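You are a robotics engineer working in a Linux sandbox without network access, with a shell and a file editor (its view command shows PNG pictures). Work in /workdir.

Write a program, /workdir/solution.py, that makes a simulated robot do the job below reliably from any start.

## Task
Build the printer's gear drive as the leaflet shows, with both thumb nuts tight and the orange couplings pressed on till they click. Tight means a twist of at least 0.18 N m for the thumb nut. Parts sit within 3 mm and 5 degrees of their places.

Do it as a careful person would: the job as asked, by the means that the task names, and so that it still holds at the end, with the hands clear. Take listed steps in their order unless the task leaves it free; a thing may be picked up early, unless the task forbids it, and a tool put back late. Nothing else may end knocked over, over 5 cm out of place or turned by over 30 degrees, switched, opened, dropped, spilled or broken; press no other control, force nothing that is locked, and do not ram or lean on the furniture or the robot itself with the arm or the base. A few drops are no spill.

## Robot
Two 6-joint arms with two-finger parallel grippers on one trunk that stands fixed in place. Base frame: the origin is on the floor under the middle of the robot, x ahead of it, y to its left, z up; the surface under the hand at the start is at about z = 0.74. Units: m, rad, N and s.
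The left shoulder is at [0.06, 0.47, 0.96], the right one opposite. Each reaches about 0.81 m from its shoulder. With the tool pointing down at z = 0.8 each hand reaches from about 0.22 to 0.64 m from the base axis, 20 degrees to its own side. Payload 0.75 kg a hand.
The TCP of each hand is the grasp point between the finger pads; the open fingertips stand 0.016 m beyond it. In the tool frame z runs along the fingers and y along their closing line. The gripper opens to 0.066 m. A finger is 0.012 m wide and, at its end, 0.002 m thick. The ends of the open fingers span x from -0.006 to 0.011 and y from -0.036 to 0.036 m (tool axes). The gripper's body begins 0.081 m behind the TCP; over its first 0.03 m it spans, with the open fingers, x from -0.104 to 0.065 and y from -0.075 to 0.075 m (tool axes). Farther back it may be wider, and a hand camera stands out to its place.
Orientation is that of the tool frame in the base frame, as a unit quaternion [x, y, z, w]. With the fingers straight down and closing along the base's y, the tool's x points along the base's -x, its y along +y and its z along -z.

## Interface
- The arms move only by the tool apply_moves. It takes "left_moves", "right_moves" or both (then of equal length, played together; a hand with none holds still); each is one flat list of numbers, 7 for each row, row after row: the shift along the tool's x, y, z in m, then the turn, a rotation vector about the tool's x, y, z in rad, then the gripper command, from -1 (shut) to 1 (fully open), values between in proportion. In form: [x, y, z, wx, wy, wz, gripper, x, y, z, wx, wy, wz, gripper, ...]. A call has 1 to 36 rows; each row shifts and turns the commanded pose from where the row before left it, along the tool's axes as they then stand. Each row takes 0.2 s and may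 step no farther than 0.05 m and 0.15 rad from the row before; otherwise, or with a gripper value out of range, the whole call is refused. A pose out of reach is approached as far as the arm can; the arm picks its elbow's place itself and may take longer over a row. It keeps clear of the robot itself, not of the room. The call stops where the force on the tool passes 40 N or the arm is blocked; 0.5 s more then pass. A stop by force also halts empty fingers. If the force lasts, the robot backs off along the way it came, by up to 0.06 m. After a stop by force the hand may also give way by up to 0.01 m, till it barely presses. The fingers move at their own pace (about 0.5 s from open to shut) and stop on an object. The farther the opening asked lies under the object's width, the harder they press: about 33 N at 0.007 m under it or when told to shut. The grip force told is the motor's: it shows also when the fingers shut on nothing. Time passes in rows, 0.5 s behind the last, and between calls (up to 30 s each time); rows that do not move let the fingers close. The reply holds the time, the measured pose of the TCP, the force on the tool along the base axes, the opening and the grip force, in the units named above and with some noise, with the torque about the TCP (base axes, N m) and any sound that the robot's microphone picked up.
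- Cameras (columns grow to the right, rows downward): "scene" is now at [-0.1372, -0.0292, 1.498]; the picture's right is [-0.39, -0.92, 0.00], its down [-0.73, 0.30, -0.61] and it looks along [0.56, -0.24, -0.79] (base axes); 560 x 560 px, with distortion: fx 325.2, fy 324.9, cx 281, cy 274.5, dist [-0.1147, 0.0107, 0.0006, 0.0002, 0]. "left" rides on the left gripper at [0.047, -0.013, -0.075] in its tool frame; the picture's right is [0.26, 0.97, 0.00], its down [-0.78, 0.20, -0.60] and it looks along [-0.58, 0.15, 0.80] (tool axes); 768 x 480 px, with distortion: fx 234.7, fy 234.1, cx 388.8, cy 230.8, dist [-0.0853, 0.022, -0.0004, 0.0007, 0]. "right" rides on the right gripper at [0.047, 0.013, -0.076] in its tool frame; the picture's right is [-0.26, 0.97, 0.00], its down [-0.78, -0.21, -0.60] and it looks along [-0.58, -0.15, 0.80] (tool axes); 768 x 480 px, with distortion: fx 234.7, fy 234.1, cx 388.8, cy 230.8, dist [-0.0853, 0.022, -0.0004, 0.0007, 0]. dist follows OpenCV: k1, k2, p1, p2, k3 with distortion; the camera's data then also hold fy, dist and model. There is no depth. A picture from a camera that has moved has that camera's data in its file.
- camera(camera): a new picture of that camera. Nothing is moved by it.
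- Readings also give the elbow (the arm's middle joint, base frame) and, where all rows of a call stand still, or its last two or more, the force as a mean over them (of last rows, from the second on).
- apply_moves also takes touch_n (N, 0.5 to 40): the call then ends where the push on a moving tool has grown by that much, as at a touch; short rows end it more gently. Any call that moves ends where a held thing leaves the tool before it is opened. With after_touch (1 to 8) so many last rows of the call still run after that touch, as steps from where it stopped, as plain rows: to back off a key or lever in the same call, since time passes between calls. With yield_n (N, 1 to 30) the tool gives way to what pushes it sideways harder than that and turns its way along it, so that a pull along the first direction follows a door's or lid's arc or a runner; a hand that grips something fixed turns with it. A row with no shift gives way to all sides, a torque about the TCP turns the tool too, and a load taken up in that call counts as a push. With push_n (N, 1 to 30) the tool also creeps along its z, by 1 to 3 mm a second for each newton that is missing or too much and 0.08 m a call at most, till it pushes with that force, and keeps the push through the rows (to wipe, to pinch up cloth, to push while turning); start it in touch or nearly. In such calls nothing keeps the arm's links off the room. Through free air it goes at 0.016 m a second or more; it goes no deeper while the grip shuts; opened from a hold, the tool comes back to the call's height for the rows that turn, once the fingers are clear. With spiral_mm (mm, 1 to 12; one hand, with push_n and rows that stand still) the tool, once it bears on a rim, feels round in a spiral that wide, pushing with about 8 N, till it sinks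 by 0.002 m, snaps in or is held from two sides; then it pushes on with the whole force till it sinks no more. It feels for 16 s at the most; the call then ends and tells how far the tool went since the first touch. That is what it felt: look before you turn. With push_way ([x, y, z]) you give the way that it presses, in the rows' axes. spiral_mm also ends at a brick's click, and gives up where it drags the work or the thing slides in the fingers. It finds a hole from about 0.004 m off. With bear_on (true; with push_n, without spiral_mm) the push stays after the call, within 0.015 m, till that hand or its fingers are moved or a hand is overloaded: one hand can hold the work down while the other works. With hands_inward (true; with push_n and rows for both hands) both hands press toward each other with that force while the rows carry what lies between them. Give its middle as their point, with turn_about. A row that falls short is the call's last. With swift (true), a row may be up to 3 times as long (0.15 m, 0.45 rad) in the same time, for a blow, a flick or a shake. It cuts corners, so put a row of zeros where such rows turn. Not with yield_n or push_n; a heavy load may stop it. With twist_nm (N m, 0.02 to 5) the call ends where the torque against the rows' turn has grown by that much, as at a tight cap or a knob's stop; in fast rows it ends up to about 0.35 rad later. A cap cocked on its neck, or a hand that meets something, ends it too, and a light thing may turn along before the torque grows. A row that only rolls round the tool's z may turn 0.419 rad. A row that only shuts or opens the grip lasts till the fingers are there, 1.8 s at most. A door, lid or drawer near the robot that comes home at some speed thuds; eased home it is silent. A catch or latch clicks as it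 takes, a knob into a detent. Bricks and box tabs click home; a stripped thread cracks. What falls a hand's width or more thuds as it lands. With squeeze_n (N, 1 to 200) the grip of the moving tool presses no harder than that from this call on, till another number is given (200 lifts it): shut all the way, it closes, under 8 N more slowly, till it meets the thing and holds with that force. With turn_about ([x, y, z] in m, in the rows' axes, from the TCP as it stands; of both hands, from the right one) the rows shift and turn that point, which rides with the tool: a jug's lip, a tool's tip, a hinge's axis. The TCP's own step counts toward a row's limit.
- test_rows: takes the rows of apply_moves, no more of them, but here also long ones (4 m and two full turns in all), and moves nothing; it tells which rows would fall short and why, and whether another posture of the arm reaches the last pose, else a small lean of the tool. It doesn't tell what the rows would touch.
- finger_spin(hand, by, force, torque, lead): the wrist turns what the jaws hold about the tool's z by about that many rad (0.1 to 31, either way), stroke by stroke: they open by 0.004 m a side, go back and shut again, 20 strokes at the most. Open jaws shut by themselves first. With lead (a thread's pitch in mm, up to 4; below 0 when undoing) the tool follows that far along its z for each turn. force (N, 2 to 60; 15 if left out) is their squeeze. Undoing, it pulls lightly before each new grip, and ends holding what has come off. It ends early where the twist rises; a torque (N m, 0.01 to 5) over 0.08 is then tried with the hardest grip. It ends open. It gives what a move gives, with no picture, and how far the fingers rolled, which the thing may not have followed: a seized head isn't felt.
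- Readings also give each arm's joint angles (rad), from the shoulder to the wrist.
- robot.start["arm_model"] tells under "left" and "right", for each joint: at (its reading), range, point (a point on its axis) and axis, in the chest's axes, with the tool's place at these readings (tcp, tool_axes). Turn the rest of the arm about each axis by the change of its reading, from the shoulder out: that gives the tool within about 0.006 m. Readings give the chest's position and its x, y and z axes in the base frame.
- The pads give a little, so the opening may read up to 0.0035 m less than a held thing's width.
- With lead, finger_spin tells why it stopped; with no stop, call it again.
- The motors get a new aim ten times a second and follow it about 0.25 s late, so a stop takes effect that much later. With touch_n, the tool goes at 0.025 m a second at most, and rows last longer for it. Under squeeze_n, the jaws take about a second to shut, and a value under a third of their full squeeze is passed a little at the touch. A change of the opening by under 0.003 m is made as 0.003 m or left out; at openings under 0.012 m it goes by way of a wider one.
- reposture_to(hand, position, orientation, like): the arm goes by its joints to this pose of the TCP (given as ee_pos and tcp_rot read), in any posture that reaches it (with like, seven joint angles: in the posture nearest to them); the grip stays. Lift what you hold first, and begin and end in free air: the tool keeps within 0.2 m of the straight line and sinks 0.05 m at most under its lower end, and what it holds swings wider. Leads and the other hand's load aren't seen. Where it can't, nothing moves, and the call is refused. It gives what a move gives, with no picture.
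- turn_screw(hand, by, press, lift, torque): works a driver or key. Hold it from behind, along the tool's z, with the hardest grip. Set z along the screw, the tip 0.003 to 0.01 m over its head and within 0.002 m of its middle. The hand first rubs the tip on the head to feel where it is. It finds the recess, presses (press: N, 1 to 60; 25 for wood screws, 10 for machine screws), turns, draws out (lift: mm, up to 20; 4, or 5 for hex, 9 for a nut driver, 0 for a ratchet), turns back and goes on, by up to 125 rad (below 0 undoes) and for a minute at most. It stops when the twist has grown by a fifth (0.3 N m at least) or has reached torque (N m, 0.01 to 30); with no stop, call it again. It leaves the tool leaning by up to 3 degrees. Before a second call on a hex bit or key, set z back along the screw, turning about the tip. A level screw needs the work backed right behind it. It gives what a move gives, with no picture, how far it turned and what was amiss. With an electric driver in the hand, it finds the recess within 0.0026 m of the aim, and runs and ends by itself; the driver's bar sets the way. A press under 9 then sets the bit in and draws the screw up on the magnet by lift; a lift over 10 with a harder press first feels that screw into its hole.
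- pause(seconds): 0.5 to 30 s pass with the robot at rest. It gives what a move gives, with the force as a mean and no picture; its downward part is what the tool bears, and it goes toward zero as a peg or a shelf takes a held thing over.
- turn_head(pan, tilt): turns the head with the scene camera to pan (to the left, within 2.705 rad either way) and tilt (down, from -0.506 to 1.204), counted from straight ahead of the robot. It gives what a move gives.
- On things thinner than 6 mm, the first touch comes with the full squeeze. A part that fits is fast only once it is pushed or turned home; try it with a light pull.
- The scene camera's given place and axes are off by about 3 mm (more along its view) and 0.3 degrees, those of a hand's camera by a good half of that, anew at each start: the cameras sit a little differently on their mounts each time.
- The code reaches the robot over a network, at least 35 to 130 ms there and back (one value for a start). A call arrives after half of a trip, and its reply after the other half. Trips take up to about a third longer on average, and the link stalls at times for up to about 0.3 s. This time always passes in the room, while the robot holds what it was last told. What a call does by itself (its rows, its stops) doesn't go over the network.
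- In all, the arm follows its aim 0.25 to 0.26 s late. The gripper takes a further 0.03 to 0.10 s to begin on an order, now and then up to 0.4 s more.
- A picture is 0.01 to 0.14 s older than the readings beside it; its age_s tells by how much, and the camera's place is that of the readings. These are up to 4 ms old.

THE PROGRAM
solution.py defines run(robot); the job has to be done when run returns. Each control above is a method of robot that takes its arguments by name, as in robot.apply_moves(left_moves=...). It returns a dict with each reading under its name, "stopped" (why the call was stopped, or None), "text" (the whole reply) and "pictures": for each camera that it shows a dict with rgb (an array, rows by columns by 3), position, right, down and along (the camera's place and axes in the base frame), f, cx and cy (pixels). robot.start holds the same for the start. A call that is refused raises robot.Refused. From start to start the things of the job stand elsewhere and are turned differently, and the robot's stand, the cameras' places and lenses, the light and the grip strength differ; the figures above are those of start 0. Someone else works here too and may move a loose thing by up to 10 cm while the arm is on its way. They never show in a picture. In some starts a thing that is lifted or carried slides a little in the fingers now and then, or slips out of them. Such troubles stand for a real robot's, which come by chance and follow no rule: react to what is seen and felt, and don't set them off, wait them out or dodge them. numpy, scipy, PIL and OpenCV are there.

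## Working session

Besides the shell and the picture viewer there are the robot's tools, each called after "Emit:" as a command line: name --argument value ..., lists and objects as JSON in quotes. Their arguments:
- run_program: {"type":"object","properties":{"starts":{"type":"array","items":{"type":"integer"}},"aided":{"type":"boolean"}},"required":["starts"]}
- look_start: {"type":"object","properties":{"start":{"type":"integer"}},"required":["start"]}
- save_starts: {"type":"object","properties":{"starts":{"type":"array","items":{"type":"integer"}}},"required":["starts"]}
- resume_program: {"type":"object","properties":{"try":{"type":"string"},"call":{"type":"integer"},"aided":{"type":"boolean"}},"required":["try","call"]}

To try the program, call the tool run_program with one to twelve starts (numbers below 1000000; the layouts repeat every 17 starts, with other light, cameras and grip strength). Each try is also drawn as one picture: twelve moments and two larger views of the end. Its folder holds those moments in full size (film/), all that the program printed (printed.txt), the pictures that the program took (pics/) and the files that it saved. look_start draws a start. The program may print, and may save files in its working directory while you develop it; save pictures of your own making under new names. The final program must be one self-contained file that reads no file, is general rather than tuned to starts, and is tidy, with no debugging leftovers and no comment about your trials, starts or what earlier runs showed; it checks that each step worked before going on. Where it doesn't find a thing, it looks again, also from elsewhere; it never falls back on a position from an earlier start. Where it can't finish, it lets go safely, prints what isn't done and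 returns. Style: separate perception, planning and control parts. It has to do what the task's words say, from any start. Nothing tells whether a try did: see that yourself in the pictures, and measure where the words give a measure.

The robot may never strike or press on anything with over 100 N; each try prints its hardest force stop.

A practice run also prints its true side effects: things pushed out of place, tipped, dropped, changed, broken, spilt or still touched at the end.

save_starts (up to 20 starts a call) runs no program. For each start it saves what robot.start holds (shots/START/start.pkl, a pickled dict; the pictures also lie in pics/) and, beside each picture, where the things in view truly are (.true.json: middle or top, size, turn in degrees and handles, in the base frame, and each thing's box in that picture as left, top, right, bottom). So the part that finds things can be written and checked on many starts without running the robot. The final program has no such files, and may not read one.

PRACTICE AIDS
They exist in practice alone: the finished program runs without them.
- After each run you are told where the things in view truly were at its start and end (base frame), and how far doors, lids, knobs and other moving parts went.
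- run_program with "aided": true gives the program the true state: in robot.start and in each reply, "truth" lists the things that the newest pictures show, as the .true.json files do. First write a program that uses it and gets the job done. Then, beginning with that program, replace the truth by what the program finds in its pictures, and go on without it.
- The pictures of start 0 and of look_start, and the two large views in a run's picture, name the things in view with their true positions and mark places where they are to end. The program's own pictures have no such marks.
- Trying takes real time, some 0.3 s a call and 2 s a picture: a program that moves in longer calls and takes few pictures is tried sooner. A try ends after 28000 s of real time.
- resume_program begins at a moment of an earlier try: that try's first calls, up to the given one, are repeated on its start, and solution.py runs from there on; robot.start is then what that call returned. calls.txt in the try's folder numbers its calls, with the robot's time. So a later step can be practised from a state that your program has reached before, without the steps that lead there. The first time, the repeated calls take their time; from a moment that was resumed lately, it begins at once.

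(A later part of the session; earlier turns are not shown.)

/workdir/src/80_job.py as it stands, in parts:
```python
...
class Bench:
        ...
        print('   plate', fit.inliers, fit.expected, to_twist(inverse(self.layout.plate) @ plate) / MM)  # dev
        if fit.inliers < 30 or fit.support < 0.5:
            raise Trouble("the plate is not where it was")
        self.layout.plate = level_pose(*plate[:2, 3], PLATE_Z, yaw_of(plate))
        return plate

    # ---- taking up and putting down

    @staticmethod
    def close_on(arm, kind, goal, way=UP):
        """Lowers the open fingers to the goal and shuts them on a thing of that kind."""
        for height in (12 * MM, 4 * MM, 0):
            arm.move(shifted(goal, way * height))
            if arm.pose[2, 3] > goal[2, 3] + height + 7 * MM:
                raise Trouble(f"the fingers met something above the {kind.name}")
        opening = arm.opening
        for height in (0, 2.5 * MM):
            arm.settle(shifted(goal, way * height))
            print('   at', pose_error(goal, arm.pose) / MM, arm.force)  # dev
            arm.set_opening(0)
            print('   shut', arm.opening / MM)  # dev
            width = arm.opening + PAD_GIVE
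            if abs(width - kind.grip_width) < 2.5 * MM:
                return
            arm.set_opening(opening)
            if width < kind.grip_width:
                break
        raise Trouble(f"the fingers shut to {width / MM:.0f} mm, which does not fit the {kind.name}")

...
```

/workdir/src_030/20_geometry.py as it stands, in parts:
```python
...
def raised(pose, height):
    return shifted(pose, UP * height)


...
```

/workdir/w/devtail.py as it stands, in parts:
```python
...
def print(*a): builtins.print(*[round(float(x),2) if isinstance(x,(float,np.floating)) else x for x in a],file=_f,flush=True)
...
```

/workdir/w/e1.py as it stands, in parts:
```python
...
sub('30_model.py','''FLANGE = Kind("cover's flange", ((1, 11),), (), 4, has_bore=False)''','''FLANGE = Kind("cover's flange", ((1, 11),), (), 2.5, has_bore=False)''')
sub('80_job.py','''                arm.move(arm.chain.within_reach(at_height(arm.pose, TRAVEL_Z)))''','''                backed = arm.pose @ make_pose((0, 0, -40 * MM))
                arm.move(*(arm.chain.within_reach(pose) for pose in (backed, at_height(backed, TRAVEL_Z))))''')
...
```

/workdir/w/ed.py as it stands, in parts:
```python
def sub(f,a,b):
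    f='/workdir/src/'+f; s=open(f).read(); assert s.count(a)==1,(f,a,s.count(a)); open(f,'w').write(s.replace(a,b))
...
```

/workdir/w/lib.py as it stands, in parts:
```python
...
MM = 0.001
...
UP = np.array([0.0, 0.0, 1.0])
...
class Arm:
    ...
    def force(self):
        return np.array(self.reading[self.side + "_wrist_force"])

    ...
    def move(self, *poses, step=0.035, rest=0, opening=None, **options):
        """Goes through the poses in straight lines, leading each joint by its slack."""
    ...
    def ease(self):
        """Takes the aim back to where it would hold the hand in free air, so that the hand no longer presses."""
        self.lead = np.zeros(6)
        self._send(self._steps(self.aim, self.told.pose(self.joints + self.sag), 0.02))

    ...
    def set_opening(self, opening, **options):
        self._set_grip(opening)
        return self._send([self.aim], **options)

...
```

```bash
cd /workdir; cat src/30_model.py; grep -n "FLANGE" src_030/30_model.py; sed -n 1,303p src/62_grasps.py
```

```text
# =============================================================================
# Models: the hand, and the drive as the leaflet shows it
# =============================================================================

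TABLE_Z = 0.74
TRAVEL_Z = 0.875
FULL_OPENING = 0.066
FINGERTIP_Z = 15.6 * MM
PAD_GIVE = 1.3 * MM
PAD_MIDDLE_X = 3.5  # along the tool's x, in mm

# The finger's edge as the hand's camera sees it: down its front, along its end and up its back.
# The y of these points counts outward from the finger's pad.
FINGER_EDGE = np.array([(15.85, 18.86, -22), (9.02, 0.2, 15.57), (-0.79, -0.27, 14.44), (-12.66, 3.06, -18)]) * MM
FINGER_PIECES = [piece * MM for piece in (
    np.vstack([box_corners((-1, 9), (0, 0.3), (15.6,)), box_corners((-20, 18.4), (3.5, 26.4), (-38,))]),
    np.array([(18.6 + 9.6 * x, y, -51.3 + 9.6 * z) for x, z, _ in circle(8) for y in (10, 26)]),
    np.vstack([box_corners((-20, 15), (4, 24), (-38,)), box_corners((-24, 22), (7, 24), (-62,))]),
    box_corners((-24, 22), (7, 25), (-62, -78)))]
# The room that the hand takes up, in mm: a finger's extent along x and y at each z, and the boxes behind the fingers.
FINGER_SECTIONS = np.array([(15.6, -2, 9, 0, 0.5), (-38, -20, 19, 0, 26), (-55, -30, 28, 4, 26), (-78, -24, 22, 7, 25)])
HAND_BOXES = [((-32, 26), (-75, 75), (-103, -78)), ((42, 66), (-30, 30), (-96, -73)),
              ((-115, -55), (-28, 28), (-142, -95))]
# The front of the robot's own stand, which overhangs the table.
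STAND_FRONT, STAND_LOW, STAND_TOP = 0.18, 0.775, 0.845
# The leaflet and the chart stand beyond the work, and lean back by at least this much for their height.
FARTHEST_X = 0.69
CARD_SLOPE = 0.3

# The plate's frame: the middle of its top face, x along it, y to the back.
PLATE_Z = TABLE_Z + 34 * MM
PLATE_HALF = np.array([130, 55]) * MM
PINION = np.array([-95, -25, 10]) * MM
PINION_RADIUS = 8 * MM
PIN_RADIUS = 3 * MM
BORE_RADIUS = 3.3 * MM
BUSH_RADIUS = 4.9 * MM
THREAD_PITCH = 1 * MM


@dataclass(frozen=True)
class Kind:
    """A kind of round part. Its frame is the middle of its foot."""
    name: str
    steps: tuple  # (radius, top) of each cylinder, from the foot up, in mm
    tint: tuple  # red and blue against green, and brightness, as logarithms relative to the mat
    tip_height: float  # where the fingertips take it, in mm above its foot
    has_bore: bool = True
    grip_x: float = PAD_MIDDLE_X  # where its axis lies along the tool's x, in mm

    @property
    def stack(self):
        tops = [top for _, top in self.steps]
        return [(radius * MM, low * MM, top * MM) for (radius, top), low in zip(self.steps, [0] + tops)]

    @property
    def radius(self):
        return max(self.stack)[0]

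    @property
    def waist(self):
        """The height of the middle of its widest step."""
        return np.mean(max(self.stack)[1:])

    @property
    def height(self):
        return self.steps[-1][1] * MM

    @property
    def grip_width(self):
        return 2 * self.steps[-1][0] * MM


SPACER = Kind("brass spacer", ((7, 30),), (0.27, -0.66, -0.5), 6)
BLUE = Kind("blue gear", ((13.7, 17), (6.5, 27)), (-0.03, 0.42, -0.48), 20.5)
RED = Kind("red gear", ((26.6, 8), (12.7, 17), (6.5, 27)), (0.92, -0.06, -0.54), 20.5)
WHITE = Kind("white gear", ((28.6, 8), (11.7, 17), (6.5, 27)), (0.27, -0.03, 0.40), 20.5)
YELLOW = Kind("yellow gear", ((15.6, 8), (6.5, 18)), (0.40, -0.57, 0.27), 11.5)
GREEN = Kind("green gear", ((22.6, 8), (6.5, 18)), (-0.16, -0.24, 0.0), 11.5)
BLACK = Kind("black gear", ((24.6, 8), (6.5, 18)), (0.27, 0.02, -0.80), 11.5)
NUT = Kind("thumb nut", ((7, 4), (13, 14)), (0.26, 0.01, -0.44), 4, grip_x=1.5)
COUPLING = Kind("orange coupling", ((10, 15),), (0.76, -0.67, -0.1), 4, has_bore=False)
METAL_TINT = (0.15, 0.04, -0.1)  # in the shade of the hand
BRASS_TINT = (0.43, -0.55, -0.1)
TINT_SPREAD = np.array([0.07, 0.12, 0.22])
KINDS = (SPACER, BLUE, RED, WHITE, YELLOW, GREEN, BLACK, NUT, COUPLING)
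# To the fingers, the cover, one of its flanges and the end of a pin by which the plate is slid are like round parts.
COVER = Kind("cover", ((28, 11),), (), 2, has_bore=False)
FLANGE = Kind("cover's flange", ((1, 11),), (), 2.5, has_bore=False)
HANDLE = Kind("plate's pin", ((3, 10),), (), 3, has_bore=False)


@dataclass(frozen=True)
class Seat:
    """Where a part belongs, in mm in the plate's frame: on a pin, with its foot at a height."""
    name: str
    kind: Kind
    place: tuple
    foot: float
    pin_top: float

    @property
    def pose(self):
        return make_pose(np.r_[self.place, self.foot] * MM)


STUDS = ((-113, 13), (113, -13))
DRUM_SHAFT, FUSER_SHAFT = (-37.36, -12.22), (69.15, -11.11)
SPACER_SEATS = [Seat("spacer at the pinion's end", SPACER, STUDS[0], 0, 41),
                Seat("spacer at the other end", SPACER, STUDS[1], 0, 41)]
LOWER_SEATS = [Seat("blue gear", BLUE, (10.65, 1.6), 1.5, 34),
               Seat("red gear", RED, (47.3, 14.94), 1.5, 34),
               Seat("white gear", WHITE, (-70.25, -0.25), 1.5, 34)]
UPPER_SEATS = [Seat("middle yellow gear", YELLOW, (-12.29, 17.66), 10.5, 34),
               Seat("outer yellow gear", YELLOW, (87.65, 20.93), 10.5, 34),
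               Seat("green gear", GREEN, FUSER_SHAFT, 10.5, 42),
               Seat("black gear", BLACK, DRUM_SHAFT, 10.5, 42)]
NUT_SEATS = [Seat("thumb nut at the pinion's end", NUT, STUDS[0], 32, 41),
             Seat("thumb nut at the other end", NUT, STUDS[1], 32, 41)]
COUPLING_SEATS = [Seat("coupling of the black gear", COUPLING, DRUM_SHAFT, 33, 42),
                  Seat("coupling of the green gear", COUPLING, FUSER_SHAFT, 33, 42)]
PINNED_SEATS = SPACER_SEATS + LOWER_SEATS + UPPER_SEATS
ALL_SEATS = PINNED_SEATS + NUT_SEATS + COUPLING_SEATS
# The pins by which the plate is slid. They stand on either side of the middle of its feet's friction.
HANDLE_SEATS = (LOWER_SEATS[0], UPPER_SEATS[3])
FRICTION_MIDDLE, FRICTION_RADIUS = np.array([-9, -5, 0]) * MM, 106 * MM

# The cover's frame: the middle of its top face, with the plate's axes.
COVER_HALF = np.array([126, 28]) * MM
COVER_THICKNESS = 2 * MM
COVER_SEAT = make_pose((0, 0, 32 * MM))
FLANGE_HALF_LENGTH, FLANGE_HEIGHT = 80 * MM, 9 * MM
COVER_LABEL = np.array([16, -18, 0]) * MM
88:FLANGE = Kind("cover's flange", ((1, 11),), (), 4, has_bore=False)
131:FLANGE_HALF_LENGTH, FLANGE_HEIGHT = 80 * MM, 9 * MM
# ---- how to hold the hand

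APPROACH_PLAY = 18 * MM
RELEASE_PLAY = 10 * MM
LEAST_CLEARANCE = 3 * MM
AMPLE_CLEARANCE = 14 * MM
LEAST_SPARE_REACH = 14 * MM
LEAST_WRIST_BEND = 0.3
LONGEST_DRAG = 40 * MM
LEANS = np.array([0, 8, 15, 22, 28, 32, 36, 39, 42, 45, -15, -30]) * DEG


def hand_points(opening):
    """Points on the outside of the hand, in the tool's frame."""
    finger = []
    for z in np.arange(FINGER_SECTIONS[0, 0], FINGER_SECTIONS[-1, 0], -4):
        back, front, inner, outer = (np.interp(-z, -FINGER_SECTIONS[:, 0], column) for column in FINGER_SECTIONS.T[1:])
        finger.append(box_corners(np.linspace(back, front, 5), (inner, outer), (z,)) * MM)
    body = [box_corners(np.linspace(*xs, 4), np.linspace(*ys, (ys[1] - ys[0]) // 14), zs) * MM
            for xs, ys, zs in HAND_BOXES]
    return np.vstack([finger_points(np.vstack(finger), side, opening) for side in (-1, 1)] + body)


@dataclass
class Stance:
    """How the hand stands to a part: the way its camera faces, its lean, and the room it then has."""
    heading: float
    lean: float
    clearance: float = 0.0

    def on(self, kind, foot):
        """The tool's pose with the fingertips on a part that stands upright with its foot there."""
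        axes = hand_axes(self.heading, self.lean)
        tips = np.array([kind.grip_x * MM + 8 * MM * np.sin(self.lean), 0, FINGERTIP_Z])
        return make_pose(foot + UP * kind.tip_height * MM - axes @ tips, axes)

    def way_out(self, kind, foot):
        """The step that raises the hand by one: straight up, or back along the fingers from under the stand."""
        fingers = hand_axes(self.heading, self.lean)[:, 2]
        return fingers / fingers[2] if foot[0] < STAND_FRONT + kind.radius + 15 * MM else UP


def reaches(chain, pose, spare=3 * MM):
    if chain.spare_reach(pose) < spare:
        return False
    joints = chain.posture(pose)
    return (np.abs(pose_error(pose, chain.pose(joints))).max() < 1e-3 and joints[4] > LEAST_WRIST_BEND
            and np.all((joints > chain.limits[:, 0] + 0.04) & (joints < chain.limits[:, 1] - 0.04)))


def best_stance(chain, layout, kind, foot, leans, without=(), headings=None, play=APPROACH_PLAY):
    """The most natural stance that reaches a part and leaves the hand room. None if none reaches it."""
    outward = heading_to(chain.shoulder, foot)
    headings = outward + np.arange(-150, 151, 10) * DEG if headings is None else headings
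    points = hand_points(kind.grip_width + play)
    options = []
    for stance in (Stance(heading, lean) for lean in leans for heading in headings):
        pose = stance.on(kind, foot)
        if chain.spare_reach(raised(pose, 30 * MM)) > 0:
            stance.clearance = layout.clearance(transform(pose, points), without).min()
            cost = (max(AMPLE_CLEARANCE - stance.clearance, 0) / MM + 50 * (stance.clearance < LEAST_CLEARANCE)
                    + 0.25 * abs(stance.lean) / DEG + 0.03 * abs(wrap(stance.heading - outward)) / DEG
                    + 0.1 * max(0.025 - chain.spare_reach(pose), 0) / MM)
            options.append((cost, stance, pose))
    options.sort(key=lambda option: option[0])
    return next((stance for _, stance, pose in options if reaches(chain, pose)), None)


def has_room(stance):
    return stance is not None and stance.clearance >= LEAST_CLEARANCE


def seat_stance(chain, layout, seat):
    """The upright stance for a seat, facing across the plate so that the camera sees its edges."""
    foot = (layout.plate @ seat.pose)[:3, 3]
    across = layout.plate[:3, 1] * np.sign(layout.plate[:3, 1] @ (foot - chain.shoulder))
    spread = np.arange(-60, 61, 10) if seat.kind not in (NUT, COUPLING) else np.zeros(1)
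    own_pins = [other for other in PINNED_SEATS if other.place == seat.place]
    return best_stance(chain, layout, seat.kind, foot, [0], own_pins,
                       heading_to((0, 0), across) + spread * DEG, RELEASE_PLAY)


@dataclass
class Drag:
    """A stretch of the plate's slide: the hand takes a pin, whose end begins at the foot, and shifts it."""
    foot: np.ndarray  # in the plate's frame
    stance: Stance
    shift: np.ndarray
    turn: float  # by which the plate swings round the pin on the way


def plan_drag(chain, layout, goal):
    """The next stretch on the way to the goal, by the pin that leaves the plate least turned. None without a pin."""
    drags = []
    for seat in HANDLE_SEATS:
        bare = seat not in layout.filled
        top = seat.pin_top * MM - (12 * MM if bare else 0)
        foot = np.r_[np.array(seat.place) * MM, top - HANDLE.height]
        stance = best_stance(chain, layout, HANDLE, transform(layout.plate, foot), LEANS[:5], [seat])
        if stance and (bare or foot[2] >= COVER_SEAT[2, 3] - MM):
            way = transform(goal, foot) - transform(layout.plate, foot)
            shift = way / max(np.ceil(np.linalg.norm(way) / LONGEST_DRAG), 1)
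            lever = layout.plate[:3, :3] @ ((foot - FRICTION_MIDDLE) * [1, 1, 0])
            drags.append(Drag(foot, stance, shift, np.cross(lever, shift)[2] / (FRICTION_RADIUS ** 2 + lever @ lever)))
    return min(drags, default=None, key=lambda drag: (not has_room(drag.stance),
                                                      abs(wrap(yaw_of(layout.plate) + drag.turn - yaw_of(goal)))))


@dataclass
class CoverGrip:
    """A hold on the lying cover, with the camera facing along it: across it, or on its flange at edge -1 or 1."""
    turn: float
    edge: int = 0
    lean: float = 0.0
    sway: float = 0.0  # about the cover's length

    @property
    def kind(self):
        return FLANGE if self.edge else COVER

    @property
    def opening(self):
        return min(self.kind.grip_width + APPROACH_PLAY, FULL_OPENING)

    def on(self, cover):
        """The tool's pose on a cover that lies there."""
        foot = transform(at_height(cover, TABLE_Z), np.array([0, self.edge * (COVER_HALF[1] - MM), 0]))
        pose = Stance(yaw_of(cover) + self.turn, self.lean).on(self.kind, foot)
        swayed = turn_about(foot + UP * self.kind.tip_height * MM, cover[:3, 0] * self.sway) @ pose
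        return raised(swayed, abs(self.sway) * self.opening / 3)

    def room(self, chain, layout, cover):
        """The room that the hand has there; below zero if the arm does not reach it."""
        pose = self.on(cover)
        if chain.spare_reach(raised(pose, 70 * MM)) < 0 or not reaches(chain, pose):
            return -1.0
        return replace(layout, cover=None).clearance(transform(pose, hand_points(self.opening))).min()


def fitting_grip(chain, layout, cover, least=LEAST_CLEARANCE):
    """The grip across the cover that can also hold it over the plate, the right way round. None if there is none."""
    options = []
    for grip in (CoverGrip(0), CoverGrip(np.pi)):
        put = make_pose(transform(layout.plate, UP * 0.07), hand_axes(yaw_of(layout.plate) + grip.turn))
        if grip.room(chain, layout, cover) >= least and reaches(chain, put):
            options.append((sum(abs(chain.posture(pose)[5]) for pose in (grip.on(cover), put)), grip))
    return min(options, key=lambda option: option[0])[1] if options else None


def seated_grip(chain, plate):
    """The tool's pose across the cover that lies on this plate."""
    foot = transform(plate @ COVER_SEAT, -UP * COVER_THICKNESS)
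    poses = [Stance(yaw_of(plate) + turn, 0).on(COVER, foot) for turn in (0, np.pi)]
    return min(poses, key=lambda pose: abs(chain.posture(pose)[5]))


# ---- where to put things

SPOTS = box_corners(np.arange(0.26, 0.60, 0.01), np.arange(-0.70, 0.14, 0.01), (TABLE_Z,))


def choose_spot(chains, side, layout, part, lean, lane=()):
    """Where that arm can stand the part, with that lean, for the right hand to take it upright.

    The lane holds poses of the plate that have to stay clear. Gives the spot and the stance, or None."""
    room = np.minimum(layout.clearance(SPOTS, [part]), layout.foreign_distance(SPOTS) - 10 * MM)
    for pose in lane:
        room = np.minimum(room, sheet_distance(pose, PLATE_HALF, SPOTS))
    room = np.minimum(room, sheet_distance(layout.plate, PLATE_HALF, SPOTS) - 20 * MM) - part.kind.radius
    distances = {name: np.linalg.norm((SPOTS - chain.shoulder)[:, :2], axis=1) for name, chain in chains.items()}
    stretch = distances[side] - chains[side].hand_length * np.sin(lean)
    usable = ((room > 12 * MM) & (layout.on_mat(SPOTS) > part.kind.radius + 4 * MM)
              & (distances["right"] > 0.3) & (distances["right"] < 0.565) & (stretch < 0.575))
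    cost = np.linalg.norm(SPOTS[:, :2] - part.place, axis=1) + 8 * np.maximum(40 * MM - room, 0)
    for spot in SPOTS[usable][np.argsort(cost[usable])][:120:3]:
        stance = best_stance(chains[side], layout, part.kind, spot, [lean], [part])
        if has_room(stance) and has_room(best_stance(chains["right"], layout, part.kind, spot, [0], [part])):
            return spot, stance
    return None


def spot_look(spot, stance):
    """The pose from which the camera sees a spot past the part in the fingers."""
    axes = hand_axes(stance.heading, stance.lean)
    return make_pose(spot - axes @ (np.array([50, 0, 200]) * MM), axes)


@dataclass
class Transfer:
    """One arm takes a part where it stands, and stands it on a better spot."""
    side: str
    take: Stance
    spot: np.ndarray
    put: Stance


def plan_transfer(chains, layout, part, lane=(), without=()):
    """The least leaning transfer that brings a part to where the right hand can take it upright, or None."""
    options = []
    for side, chain in chains.items():
        leans = list(LEANS)
        while leans:
            take = best_stance(chain, layout, part.kind, part.pose[:3, 3], leans, [part, *without])
            if not has_room(take):
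                break
            goal = choose_spot(chains, side, layout, part, take.lean, lane)
            if goal:
                options.append(Transfer(side, take, *goal))
                break
            leans.remove(take.lean)
    return min(options, default=None, key=lambda option: abs(option.take.lean) / DEG + 12 * (option.side == "left")
               + 2 * max(AMPLE_CLEARANCE - option.take.clearance, 0) / MM)


def plan_cover_transfer(chains, layout):
    """An arm, its grip on a flange, and a place to which it can carry the cover so that it can be fitted, or None."""
    tilts = sorted(((lean, sway) for lean in LEANS[:8] for sway in np.array([0, -13, 13]) * DEG),
                   key=lambda tilt: tilt[0] + 2 * abs(tilt[1]))
    grips = [(side, CoverGrip(turn, edge, *tilt)) for tilt in tilts for side in chains
             for edge in (-1, 1) for turn in (0, np.pi)]
    grips = [(side, grip) for side, grip in grips if grip.room(chains[side], layout, layout.cover) > LEAST_CLEARANCE]
    area = box_corners(np.linspace(-1, 1, 22) * COVER_HALF[0], np.linspace(-1, 1, 6) * COVER_HALF[1], (0,))
    spots = SPOTS[np.argsort(np.linalg.norm(SPOTS - layout.cover[:3, 3], axis=1))][::2]
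    for spot in spots if grips else ():
        goal = level_pose(*spot[:2], layout.cover[2, 3], yaw_of(layout.cover))
        taken = transform(goal, area)
        if (min(replace(layout, cover=None).clearance(taken).min(), layout.on_mat(taken).min()) > 15 * MM
                and fitting_grip(chains["right"], layout, goal, 10 * MM)):
            for side, grip in grips:
                if grip.room(chains[side], layout, goal) > 8 * MM:
                    return side, grip, goal
    return None


def way_into_the_open(layout, rim, hand):
    """The level shift that takes a held thing's rim out from under the plate and the stand, past all else."""
    def in_the_open(shift):
        return min(sheet_distance(layout.plate, PLATE_HALF, rim + shift).min(),
                   (rim + shift)[:, 0].min() - STAND_FRONT) > 6 * MM

    def cost(shift):
        gap = min(min(layout.without_plate().clearance(rim + step).min(), layout.clearance(hand + step).min())
                  for step in (shift / 2, shift))
        return np.linalg.norm(shift) + 10 * max(LEAST_CLEARANCE - gap, 0)

    if in_the_open(np.zeros(3)):
        return np.zeros(3)
    shifts = np.vstack([circle(16) * length for length in np.arange(6, 160, 6) * MM])
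    return min([shift for shift in shifts if in_the_open(shift)][:60], key=cost, default=np.zeros(3))


def plate_in_reach(chain, plate, spare):
    """Whether the upright hand gets over both studs."""
    hands = [make_pose(np.r_[stud[:2], TRAVEL_Z], hand_axes(0)) for stud in transform(plate, np.c_[STUDS, (0, 0)] * MM)]
    return all(chain.spare_reach(hand) > spare and np.linalg.norm((hand[:3, 3] - chain.shoulder)[:2]) > 0.3
               for hand in hands)


def upright_stance(chain, layout, part):
    """The stance in which the arm takes a part upright, or None if it can't."""
    stance = best_stance(chain, layout, part.kind, part.pose[:3, 3], [0], [part])
    return stance if has_room(stance) else None


def slide_lanes(chain, layout):
    """The lanes along which the plate can be slid to within the arm's reach, the easiest first.

    Each comes with the parts that stand in its way. The empty lane leaves the plate where it is."""
    options = [(0, [], [])] if plate_in_reach(chain, layout.plate, LEAST_SPARE_REACH) else []
    for shift in box_corners(np.arange(-0.16, 0.05, 0.01), np.arange(-0.26, 0.10, 0.01), (0,)):
        goal = shifted(layout.plate, shift)
        if not plate_in_reach(chain, goal, LEAST_SPARE_REACH + 12 * MM):
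            continue
        lane = [blend(layout.plate, goal, share) for share in np.linspace(0.2, 1, 5)]
        rim = np.vstack([transform(pose, PLATE_OUTLINE[0][::3]) for pose in lane])
        gap = min(layout.foreign_distance(rim).min(), rim[:, 0].min() - STAND_FRONT - 0.08)
        if layout.cover is not None:
            gap = min(gap, sheet_distance(layout.cover, COVER_HALF, rim).min())
        in_way = [part for part in layout.parts if part.kind.radius + 20 * MM >
                  min(sheet_distance(pose, PLATE_HALF, part.place) for pose in lane[1:])]
        if gap > 12 * MM:
            options.append((np.linalg.norm(shift) + 0.015 * len(in_way) + 3 * max(35 * MM - gap, 0), lane, in_way))
    return [option[1:] for option in sorted(options, key=lambda option: option[0])]


def fetching_room(chains, layout, part):
    """The room that the hand has when it fetches the part; below zero if it can't."""
    stance = upright_stance(chains["right"], layout, part)
    transfer = None if stance else plan_transfer(chains, layout, part)
    return stance.clearance if stance else transfer.take.clearance if transfer else -1.0


def plan_slide(chains, layout):
    """The easiest lane that also leaves room to fetch every part, with the parts in its way. None if there is none."""
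    lanes = slide_lanes(chains["right"], layout)
    finished = replace(layout, parts=[], filled=ALL_SEATS, covered=True)
    needs = {part: min(9 * MM, fetching_room(chains, finished.without_plate(), part) - MM)
             for part in sorted(layout.parts, key=lambda part: -part.place[0])}
    for lane, in_way in lanes[:60]:
        later = replace(finished, plate=lane[-1] if lane else layout.plate)
        if all(fetching_room(chains, later, part) >= need for part, need in needs.items() if part not in in_way):
            return lane, in_way
    return lanes[0] if lanes else None
```

```bash
cd /workdir; python3 - <<'E'
import glob,re,numpy as np
rows=[]
for d in sorted(glob.glob('runs/02[67]_*')+glob.glob('runs/03[034]_*')):
    try: L=open(d+'/out.txt').read().split('\n')
    except: continue
    what=''
    for i,l in enumerate(L):
        if l.startswith(' pick'): what=' '.join(l.split()[1:4])
        if l.startswith(' take cover'): what='cover '+re.search(r'edge=(-?\d)',l).group(1)
        if l.startswith('   by'): what='drag'
        if l.startswith('   at '):
            n=[float(x) for x in re.findall(r'-?\d+\.?\d*(?:e-?\d+)?',l)]
            rows.append((n[8],n[2],what,d,i+1,L[i+1].strip()[:60]))
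f=np.array([r[0] for r in rows]); print(len(f),np.percentile(f,[0,5,25,50,75,95,99,100]))
for r in sorted(rows,reverse=True)[:25]: print(r)
print()
for r in rows:
    if r[2].startswith('cover') and not r[2].endswith(' 0'): print(r)
E
```

```text
1268 [-9.9 -7.7 -5.9  0.7  3.6  5.   5.9 17.1]
(17.1, -1.09, 'cover 1', 'runs/034_start608', 307, 'cover: the right arm stopped in row 1 (right hand): the forc')
(8.0, 0.54, 'cover 0', 'runs/034_start608', 362, 'shut 55.8')
(6.6, -0.17, 'right yellow gear', 'runs/027_start412', 314, 'shut 11.5')
(6.4, 2.2, 'right thumb nut', 'runs/034_start603', 522, 'shut 24.4')
(6.4, 0.06, 'right thumb nut', 'runs/033_start510', 435, 'shut 24.2')
(6.2, 0.57, 'right black gear', 'runs/026_start309', 438, 'shut 11.7')
(6.2, 0.56, 'right black gear', 'runs/030_start510', 326, 'shut 11.9')
(6.2, 0.18, 'right red gear', 'runs/033_start506', 148, 'shut 11.9')
(6.0, 1.53, 'right red gear', 'runs/026_start302', 122, 'shut 11.9')
(5.9, 0.85, 'left orange coupling', 'runs/026_start309', 715, 'shut 18.6')
(5.9, 0.7, 'right thumb nut', 'runs/027_start405', 364, 'shut 24.5')
(5.9, 0.61, 'right orange coupling', 'runs/027_start410', 578, 'shut 18.9')
(5.9, 0.49, 'right thumb nut', 'runs/030_start506', 327, 'shut 24.8')
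(5.9, 0.42, 'right orange coupling', 'runs/026_start306', 608, 'shut 18.4')
(5.8, 0.52, 'right brass spacer', 'runs/026_start316', 104, 'shut 12.5')
(5.8, 0.02, 'right thumb nut', 'runs/034_start605', 392, 'shut 24.7')
(5.8, -0.16, 'right red gear', 'runs/026_start303', 153, 'shut 11.9')
(5.6, 0.47, 'right thumb nut', 'runs/033_start510', 398, 'shut 24.2')
(5.6, 0.37, 'right red gear', 'runs/027_start406', 162, 'shut 11.8')
(5.6, 0.13, 'left orange coupling', 'runs/030_start315', 555, 'shut 18.9')
(5.6, -0.64, 'right brass spacer', 'runs/030_start503', 91, 'shut 12.6')
(5.5, 0.59, 'left thumb nut', 'runs/026_start318', 482, 'shut 24.9')
(5.5, 0.17, 'right red gear', 'runs/030_start506', 121, 'shut 11.9')
(5.5, 0.13, 'right brass spacer', 'runs/027_start404', 34, 'shut 12.9')
(5.5, -0.11, 'right blue gear', 'runs/027_start401', 154, 'shut 11.7')

(-9.3, -0.81, 'cover 1', 'runs/026_start302', 293, 'shut 1.7')
(-4.2, 0.08, 'cover 1', 'runs/026_start315', 388, 'shut 1.5')
(3.7, 0.16, 'cover 1', 'runs/026_start315', 420, 'shut 1.5')
(-9.3, 0.04, 'cover 1', 'runs/027_start404', 292, 'shut 1.5')
(2.3, 1.27, 'cover 1', 'runs/030_start315', 320, 'shut 1.5')
(4.3, 0.44, 'cover 1', 'runs/030_start502', 353, 'shut 1.4')
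(2.9, 0.65, 'cover 1', 'runs/030_start506', 292, 'shut 1.4')
(0.6, 0.42, 'cover 1', 'runs/033_start502', 407, 'shut 1.4')
(4.7, -0.06, 'cover 1', 'runs/033_start502', 437, 'shut 1.4')
(-6.1, 0.47, 'cover 1', 'runs/033_start506', 325, 'shut 1.4')
(4.5, -0.58, 'cover 1', 'runs/034_start604', 325, 'shut 1.4')
(17.1, -1.09, 'cover 1', 'runs/034_start608', 307, 'cover: the right arm stopped in row 1 (right hand): the forc')
```

```bash
cd /workdir; sed -n 380,398p runs/026_start315/out.txt | cut -c1-240; echo; sed -n 400,412p runs/033_start502/out.txt | cut -c1-240; echo; sed -n 318,345p runs/034_start604/out.txt | cut -c1-200; ls runs/026_start315 | head; grep -n "" runs/026_start315/calls.txt | sed -n 1,3p | cut -c1-300
```

```text
   plate 209 212 [-0.21 -0.08 -0.04 -1.3   1.7   0.23]
MARK 546
cover 641.5
 take cover right [ 244. -144.] CoverGrip(turn=0, edge=1, lean=np.float64(0.0)) 641.5
   # 548
   cover 142 150 [ 0.05  1.08  0.   -0.   -0.01  9.06]
   # 550
   cover 118 125 [-0.06  0.18  0.   -0.   -0.01 -0.03]
   at [0.53 0.37 0.08 1.38 2.72 1.6 ] [ 3.1  6.5 -4.2]
   shut 1.5
   # 558
   cover 36 38 [ 0.03 -0.92 -0.48 -0.14 -0.81 -2.23]
cover: the right arm stopped in row 1 (right hand): the held thing left the tool; the commanded pose is now the measured one
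TROUBLE 657.6
   put [ 271.77 -144.8 ] [ 0.33  0.02 -0.66] [1.8 3.  4.8] 0.0
   # 577
   # 579
   # 581
   # 583

MARK 564
cover 661.1
 take cover right [ 244. -144.] CoverGrip(turn=0, edge=1, lean=np.float64(0.0), sway=np.float64(0.0)) 661.1
   # 566
   cover 136 139 [ 0.17 -0.15  0.   -0.   -0.01 12.68]
   # 568
   cover 113 123 [-0.04 -0.02  0.   -0.   -0.01  0.46]
   at [-0.14  0.3   0.42  0.54  0.48 -0.46] [0.  1.2 0.6]
   shut 1.4
cover: the right arm stopped in row 2 (right hand): the held thing left the tool; the commanded pose is now the measured one
TROUBLE 674.5
   put [ 270.88 -144.81] [ 0.63 -2.17 -0.93] [1.  4.  3.1] 0.0
   # 591

MARK 411
cover 455.3
 take cover right [ 240. -144.] CoverGrip(turn=0, edge=1, lean=np.float64(0.0), sway=np.float64(0.0)) 455.3
   # 413
   cover 138 143 [ 0.7   4.35  0.   -0.   -0.01 12.61]
   # 415
   cover 114 125 [-0.38  0.19  0.   -0.   -0.01  1.35]
   at [ 0.06  0.06 -0.58  1.33 -1.17 -2.27] [-4.9 -8.1  4.5]
   shut 1.4
   put [ 297.22 -300.66] [-0.97  0.02 -1.06] [2.7 2.2 2.4] 1.4
 take cover right [ 270.13 -301.76] CoverGrip(turn=3.141592653589793, edge=0, lean=0.0, sway=0.0) 477.6
   # 433
   cover 151 157 [-1.1   1.28  0.   -0.    0.01 -3.37]
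   # 435
   cover 141 141 [-0.04  0.12  0.    0.    0.01 -0.6 ]
   at [ 0.03 -0.57  0.13 -4.44 -3.54  6.7 ] [-1.9 -1.1 -5.9]
   shut 55.5
   # 441
   cover 139 141 [-0.8   1.33  0.06  1.   -0.24 -3.21]
   # 444
   cover 136 141 [ 0.02 -0.06  0.14  1.68 -1.15 -0.67]
   plate 47 48 [ 0.15  0.13 -0.06  0.03 -0.23 -1.33]
   # 446
   cover 129 141 [-0.08  0.09  0.01  2.37 -0.32  0.81]
   devplate 48 50 [-0.1   0.23  0.01 -0.01  0.18  0.37]
   over [-0.58 -0.22 20.92  2.19  0.56  1.58]
   over [ 0.53  0.27 17.3   3.34 -0.57 -2.17]
   lower 6.0 [-0.19 -0.84  5.95 -2.88 -3.    2.17] [1.5 2.7 2.4]
calls.txt
film
film.png
marks.pkl
out.txt
pics
printed.txt
solution.py
1:1 1.4 s apply_moves
2:2 3.2 s apply_moves
3:3 3.3 s camera
```

```bash
cd /workdir/w; python3 - <<'E'
from ed import *
sub('30_model.py','((1, 11),), (), 2.5, has_bore=False)','((1, 11),), (), 3.5, has_bore=False)')
sub('80_job.py','''    @staticmethod
    def close_on(arm, kind, goal, way=UP):''','''    def close_on(self, arm, kind, goal, way=UP):''')
sub('80_job.py','''arm.force)  # dev
            arm.set_opening(0)
            print('   shut\'''','''arm.force)  # dev
            if arm.force[2] > self.BEARING_FORCE:
                arm.ease()
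                arm.move(raised(arm.pose, 1.5 * MM))
            arm.set_opening(0)
            print('   shut\'''')
E
cd ..; cat src/20_geometry.py src/40_view.py
```

```text
# =============================================================================
# Geometry: poses are 4 x 4 matrices, twists are [shift, rotation vector]
# =============================================================================

def unit(vector):
    return vector / np.linalg.norm(vector, axis=-1, keepdims=True)


def wrap(angle):
    return (angle + np.pi) % (2 * np.pi) - np.pi


def rotation(rotvec):
    return cv2.Rodrigues(np.array(rotvec, float))[0]


def make_pose(position=(0, 0, 0), axes=None):
    pose = np.eye(4)
    pose[:3, 3] = position
    if axes is not None:
        pose[:3, :3] = axes
    return pose


def nearest_rotation(matrix):
    u, _, vt = np.linalg.svd(np.array(matrix, float))
    return u @ vt


def level_pose(x, y, z, yaw=0.0):
    return make_pose((x, y, z), rotation(UP * yaw))


def yaw_of(pose):
    return np.arctan2(pose[1, 0], pose[0, 0])


def from_twist(twist):
    return make_pose(twist[:3], rotation(twist[3:]))


def to_twist(pose):
    return np.r_[pose[:3, 3], Rotation.from_matrix(pose[:3, :3]).as_rotvec()]


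def pose_error(target, pose):
    """The shift and the turn, in base axes, that take the pose to the target."""
    return np.r_[target[:3, 3] - pose[:3, 3], Rotation.from_matrix(target[:3, :3] @ pose[:3, :3].T).as_rotvec()]


def inverse(pose):
    return make_pose(-pose[:3, :3].T @ pose[:3, 3], pose[:3, :3].T)


def transform(pose, points):
    return np.asarray(points, float) @ pose[:3, :3].T + pose[:3, 3]


def shifted(pose, shift):
    return make_pose(pose[:3, 3] + shift, pose[:3, :3])


def raised(pose, height):
    return shifted(pose, UP * height)


def at_height(pose, z):
    return raised(pose, z - pose[2, 3])


def turn_about(point, rotvec):
    axes = rotation(rotvec)
    return make_pose(point - axes @ point, axes)


def turn_between(source, target):
    """The shortest rotation vector that takes one unit vector to another."""
    normal = np.cross(source, target)
    size = np.linalg.norm(normal)
    return normal if size < 1e-9 else normal / size * np.arctan2(size, source @ target)


def blend(start, end, share):
    turn = to_twist(inverse(start) @ end)[3:]
    return make_pose(start[:3, 3] + share * (end[:3, 3] - start[:3, 3]),
                     start[:3, :3] @ rotation(share * turn))


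def circle(count):
    angles = np.arange(count) * 2 * np.pi / count
    return np.c_[np.cos(angles), np.sin(angles), np.zeros(count)]


def box_corners(xs, ys, zs):
    return np.array([(x, y, z) for x in xs for y in ys for z in zs], float)


def heading_to(source, target):
    return np.arctan2(target[1] - source[1], target[0] - source[0])


def hand_axes(heading, lean=0.0, sway=0.0):
    """The axes of a hand that points down. Its camera faces the heading, and a lean swings its tips that way."""
    return rotation(UP * heading) @ rotation([0, -lean, 0]) @ rotation([sway, 0, 0]) @ np.diag([-1.0, 1, -1])


class Chain:
    """The kinematics of one arm, from the model that the robot tells."""

    JOINTS = [0, 1, 3, 4, 5, 6]
    BENT = np.array([0.0, 0.5, 1.3, 0.0, 1.2, 0.0])
    SPARE_STRETCH = 12 * MM

    def __init__(self, model, chest):
        self.rest = np.array(model["at"])[self.JOINTS]
        self.limits = np.array(model["range"])[self.JOINTS]
        self.axes = unit(np.array(model["axis"])[self.JOINTS]) @ chest[:3, :3].T
        self.points = transform(chest, np.array(model["point"])[self.JOINTS])
        self.tool = chest @ make_pose(model["tcp"], nearest_rotation(np.transpose(model["tool_axes"])))
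        self.span = np.linalg.norm(self.points[[2, 4]] - self.points[[1, 2]], axis=1).sum() - self.SPARE_STRETCH
        self.hand_length = np.linalg.norm(self.tool[:3, 3] - self.points[4])

    @property
    def shoulder(self):
        return self.points[1]

    def forward(self, joints):
        """The tool's pose, and its Jacobian in base axes."""
        pose, axes, points = np.eye(4), [], []
        for axis, point, angle in zip(self.axes, self.points, joints - self.rest):
            axes.append(pose[:3, :3] @ axis)
            points.append(transform(pose, point))
            pose = pose @ turn_about(point, axis * angle)
        pose = pose @ self.tool
        return pose, np.hstack([np.cross(axes, pose[:3, 3] - points), axes]).T

    def pose(self, joints):
        return self.forward(joints)[0]

    def solve(self, target, joints):
        """The joint angles near the given ones that reach the target, or come nearest to it."""
        joints = np.array(joints, float)
        for _ in range(40):
            pose, jacobian = self.forward(joints)
            miss = pose_error(target, pose)
            if np.abs(miss).max() < 1e-5:
                break
            step = np.linalg.solve(jacobian.T @ jacobian + 1e-5 * np.eye(6), jacobian.T @ miss)
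            joints += step / max(1.0, np.abs(step).max() / 0.3)
        return joints

    def spare_reach(self, pose):
        """How much farther the arm could stretch with its tool at this pose."""
        return self.span - np.linalg.norm(pose[:3, 3] - self.hand_length * pose[:3, 2] - self.shoulder)

    def posture(self, pose):
        """The joint angles for a pose, with the elbow up and the wrist least rolled."""
        azimuth = heading_to(self.shoulder, pose[:3, 3] - self.hand_length * pose[:3, 2])
        joints = self.BENT + [azimuth * self.axes[0, 2], 0, 0, 0, 0, 0]
        unrolled, jacobian = self.forward(joints)
        sine = np.cross(unrolled[:3, 1], pose[:3, 1]) @ jacobian[3:, 5]
        joints[5] = np.arctan2(sine, unrolled[:3, 1] @ pose[:3, 1])
        return self.solve(pose, joints)

    def within_reach(self, pose):
        """The pose, drawn in toward the shoulder as far as is needed to reach it."""
        wrist = pose[:3, 3] - self.hand_length * pose[:3, 2] - self.shoulder
        excess = np.linalg.norm(wrist[:2]) - np.sqrt(self.span ** 2 - wrist[2] ** 2)
        return shifted(pose, -max(excess, 0) * unit(wrist * [1, 1, 0]))
# =============================================================================
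# Perception: pictures, edges and the fitting of models to them
# =============================================================================

EDGE_NOISE = 0.7


class View:
    """A picture of a hand's camera. Its pose is that of the camera in the room."""

    def __init__(self, picture):
        self.rgb = np.ascontiguousarray(picture["rgb"])
        self.focal = np.array([picture["f"], picture.get("fy", picture["f"])])
        self.centre = np.array([picture["cx"], picture["cy"]])
        self.distortion = np.array(picture.get("dist", np.zeros(5)), float)
        axes = nearest_rotation(np.transpose([picture["right"], picture["down"], picture["along"]]))
        self.read_pose = make_pose(picture["position"], axes)
        self.pose = self.read_pose
        self.joints = None
        self.smooth = cv2.GaussianBlur(self.rgb.astype(np.float32), (0, 0), 0.7)
        self.hidden = np.zeros(self.rgb.shape[:2], bool)

    @cached_property
    def tint(self):
        """For each pixel: red and blue against green, and brightness, as logarithms relative to the mat."""
        pixels = self.smooth[::4, ::4][~self.hidden[::4, ::4]]
        red, green, blue = pixels.T
        teal = (red < 0.92 * green) & (red > 0.55 * green) & (blue > 0.75 * green) & (blue < 1.2 * green) & (green > 45)
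        mat = np.median(pixels[teal], axis=0) if teal.sum() > 200 else np.array([100.0, 130.0, 120.0])
        usual = np.array([75.0, 112.0, 105.0], np.float32)
        change = np.log(self.smooth * (usual / mat).astype(np.float32) + 10) - np.log(usual + 10)
        return np.dstack([change[..., 0] - change[..., 1], change[..., 2] - change[..., 1], change[..., 1]])

    @cached_property
    def off_mat(self):
        """From 0 for a pixel of the mat, in light or shade, to 1 for one that surely is something else."""
        return np.clip(np.hypot(self.tint[..., 0], self.tint[..., 1]) / 0.2 - 0.15, 0, 1)

    def project(self, points):
        """The pixels of points that are given in the camera's frame."""
        depth = np.maximum(points[..., 2:], np.linalg.norm(points[..., :2], axis=-1, keepdims=True) / 2.4)
        x, y = np.moveaxis(points[..., :2] / np.maximum(depth, 1e-6), -1, 0)
        k1, k2, p1, p2, k3 = self.distortion
        r2 = x * x + y * y
        radial = 1 + r2 * (k1 + r2 * (k2 + r2 * k3))
        bent = np.stack([x * radial + 2 * p1 * x * y + p2 * (r2 + 2 * x * x),
                         y * radial + p1 * (r2 + 2 * y * y) + 2 * p2 * x * y], axis=-1)
        return bent * self.focal + self.centre

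    def pixels_of(self, points):
        """The pixels of points that are given in the room's frame."""
        return self.project(transform(inverse(self.pose), points))

    def rays(self, pixels):
        matrix = np.array([[self.focal[0], 0, self.centre[0]], [0, self.focal[1], self.centre[1]], [0, 0, 1]])
        flat = cv2.undistortPointsIter(np.asarray(pixels, float).reshape(-1, 1, 2), matrix, self.distortion,
                                       None, None, (cv2.TERM_CRITERIA_COUNT, 30, 0))[:, 0]
        return np.c_[flat, np.ones(len(flat))]

    def on_level(self, pixels, z):
        """Where the pixels' rays meet the level plane at that height."""
        rays = self.rays(pixels) @ self.pose[:3, :3].T
        reach = (z - self.pose[2, 3]) / np.minimum(rays[:, 2], -1e-3)
        return self.pose[:3, 3] + rays * reach[:, None]

    @staticmethod
    def sample(image, pixels, outside=np.nan):
        where = [pixels[..., 1], pixels[..., 0]]
        if image.ndim == 2:
            return ndimage.map_coordinates(image, where, order=1, cval=outside)
        return np.stack([ndimage.map_coordinates(image[..., k], where, order=1, cval=outside)
                         for k in range(image.shape[2])], axis=-1)

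    def blocked(self, pixels, mask=None):
        """Which of the pixels lie outside the picture, behind the fingers or under the mask."""
        mask = self.hidden if mask is None else self.hidden | mask
        column, row = np.moveaxis(np.rint(pixels).astype(int), -1, 0)
        inside = (column >= 1) & (column < mask.shape[1] - 1) & (row >= 1) & (row < mask.shape[0] - 1)
        return ~inside | mask[np.where(inside, row, 0), np.where(inside, column, 0)]

    def silhouette(self, solids, margin=0):
        """The mask of convex solids, each given by its corners in the camera's frame."""
        mask = np.zeros(self.hidden.shape, np.uint8)
        for corners in solids:
            if corners[:, 2].max() <= 0:
                continue
            if len(corners) <= 16:
                corners = ((corners[:, None] + corners[None]) / 2).reshape(-1, 3)
            outline = cv2.convexHull(np.rint(self.project(corners) * 8).astype(np.int32))
            cv2.fillConvexPoly(mask, outline, 1, shift=3)
        if margin:
            mask = cv2.dilate(mask, cv2.getStructuringElement(cv2.MORPH_ELLIPSE, (2 * margin + 1,) * 2))
        return mask > 0

    def mask_of(self, solids, margin=2):
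        """The mask of convex solids, each given by its corners in the room's frame."""
        return self.silhouette([transform(inverse(self.pose), solid) for solid in solids], margin)


def finger_points(points, side, opening):
    """Points of one finger in the tool's frame."""
    return np.c_[points[:, 0], side * (opening / 2 + points[:, 1]), points[:, 2]]


def finger_solids(opening):
    return [finger_points(piece, side, opening) for side in (-1, 1) for piece in FINGER_PIECES]


def image_normals(view, points, tangents, outward):
    """The pixels of outline points, and the outward normals of the outline there."""
    pixels = view.project(points)
    along = view.project(points + 1e-4 * tangents) - pixels
    normals = unit(np.c_[along[:, 1], -along[:, 0]] + 1e-12)
    sense = np.sign(((view.project(points + 1e-4 * outward) - pixels) * normals).sum(axis=1))
    return pixels, normals * sense[:, None]


def find_steps(view, image, pixels, normals, reach, least, mask=None):
    """Finds along each normal where the image falls, or its colour changes, most steeply.

    Gives the offsets and which of them are valid."""
    offsets = np.arange(-reach - 1.5, reach + 1.51, 0.5)
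    probes = pixels[:, None] + offsets[None, :, None] * normals[:, None]
    profiles = view.sample(image, probes)
    profiles[view.blocked(probes, mask)] = np.nan
    fall = profiles[:, :-4] - profiles[:, 4:]
    fall = np.nan_to_num(fall if image.ndim == 2 else np.linalg.norm(fall, axis=2), nan=-1.0)
    best = np.clip(fall.argmax(axis=1), 1, fall.shape[1] - 2)
    before, peak, after = (fall[np.arange(len(best)), best + k] for k in (-1, 0, 1))
    valid = (peak > least) & (peak >= before) & (peak >= after) & (before > 0) & (after > 0)
    fraction = 0.25 * (before - after) / np.minimum(before - 2 * peak + after, -1e-6)
    return offsets[best + 2] + np.where(valid, fraction, 0), valid


@dataclass
class Fit:
    """A model's pose in the camera's frame, and how well the picture bears it out."""
    pose: np.ndarray
    information: np.ndarray
    inliers: int
    expected: int

    @property
    def support(self):
        return self.inliers / max(self.expected, 1)


def solve_pose(view, pose, points, targets, normals, prior, prior_information, tolerance, swell):
    """Moves the pose till the model's points lie on the found edges. Twists count in the model's frame.

    All edges may lie outward or inward alike, by about the swell in pixels."""
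    information, misses, common = np.zeros((6, 6)), np.zeros(len(points)), 0.0
    for turn in range(6):
        seen = transform(pose, points)
        pixels = view.project(seen)
        misses = ((pixels - targets) * normals).sum(axis=1)
        slopes = np.stack([((view.project(seen + 1e-5 * axis) - pixels) * normals).sum(axis=1) / 1e-5
                           for axis in pose[:3, :3].T], axis=1)
        jacobian = np.hstack([slopes, np.cross(points, slopes)])
        scale = tolerance * (2 if turn < 2 and swell else 1)
        weights = 1 / (1 + ((misses - common) / scale) ** 2) ** 2 / EDGE_NOISE ** 2
        shares = weights * swell ** 2 / (weights.sum() * swell ** 2 + 1)
        common = shares @ misses
        misses = misses - common
        information = jacobian.T @ (weights[:, None] * (jacobian - shares @ jacobian))
        pull = jacobian.T @ (weights * misses) + prior_information @ to_twist(inverse(prior) @ pose)
        pose = pose @ from_twist(-np.linalg.solve(information + prior_information, pull))
    return pose, information, misses


def fit_outline(view, image, outline, guess, prior_information, reaches, least, mask=None, swell=0.0, prior=None):
    """Fits a model to the places where the image falls off outward, from coarse to fine.

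    outline(pose) gives the model's edge points with their tangents and outward directions."""
    prior = guess if prior is None else prior
    fit = Fit(guess, np.zeros((6, 6)), 0, 0)
    for reach in reaches:
        points, tangents, outward = outline(fit.pose)
        axes = fit.pose[:3, :3].T
        pixels, normals = image_normals(view, transform(fit.pose, points), tangents @ axes, outward @ axes)
        in_sight = ~view.blocked(pixels, mask)
        if in_sight.sum() < 6:
            return Fit(fit.pose, np.zeros((6, 6)), 0, int(in_sight.sum()))
        points, pixels, normals = points[in_sight], pixels[in_sight], normals[in_sight]
        offsets, valid = find_steps(view, image, pixels, normals, reach, least, mask)
        targets = pixels + offsets[:, None] * normals
        pose, information, misses = solve_pose(view, fit.pose, points[valid], targets[valid], normals[valid],
                                               prior, prior_information, max(0.8, reach / 2), swell)
        fit = Fit(pose, information, int((np.abs(misses) < 0.9).sum()), len(points))
    return fit


def spread_information(shift, turn):
    """The information matrix of independent errors of these sizes, each a number or one for each axis."""
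    return np.diag(1 / np.r_[np.broadcast_to(shift, 3), np.broadcast_to(turn, 3)] ** 2)


def locate_fingers(views, mount, opening):
    """The camera's true pose in the tool's frame, from the fingers' edges in pictures of the open hand."""
    view = copy(views[0])
    view.hidden = np.zeros_like(view.hidden)
    grey = np.median([np.log(v.smooth.mean(axis=2) + 8) for v in views], axis=0)
    shares = np.linspace(0.1, 0.85, 12)[:, None]
    points, tangents, outward = [], [], []
    for side in (-1, 1):
        corners = finger_points(FINGER_EDGE, side, opening)
        for start, end in zip(corners, corners[1:]):
            points.append(start + shares * (end - start))
            tangents.append(np.tile(unit(end - start), (len(shares), 1)))
            outward.append(unit(points[-1] - corners.mean(axis=0)))
    edge = [np.vstack(rows) for rows in (points, tangents, outward)]
    tool = inverse(mount)
    pixels, normals = image_normals(view, transform(tool, edge[0]), *(rows @ tool[:3, :3].T for rows in edge[1:]))

    def contrast(shift):
        moved = view.project(transform(tool, edge[0] + shift))
        step = view.sample(grey, moved + 2 * normals) - view.sample(grey, moved - 2 * normals)
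        return np.clip(step, -0.5, 0.5).sum()

    steps = np.arange(-6, 6.1, 1.0) * MM
    guess = tool @ make_pose(max(box_corners(steps, steps, steps[::3]), key=contrast))
    fit = fit_outline(view, -grey, lambda pose: edge, guess, spread_information(3 * MM, 1e-5), (3, 2, 2), 0.08,
                      prior=tool)
    return inverse(fit.pose), fit.support
```

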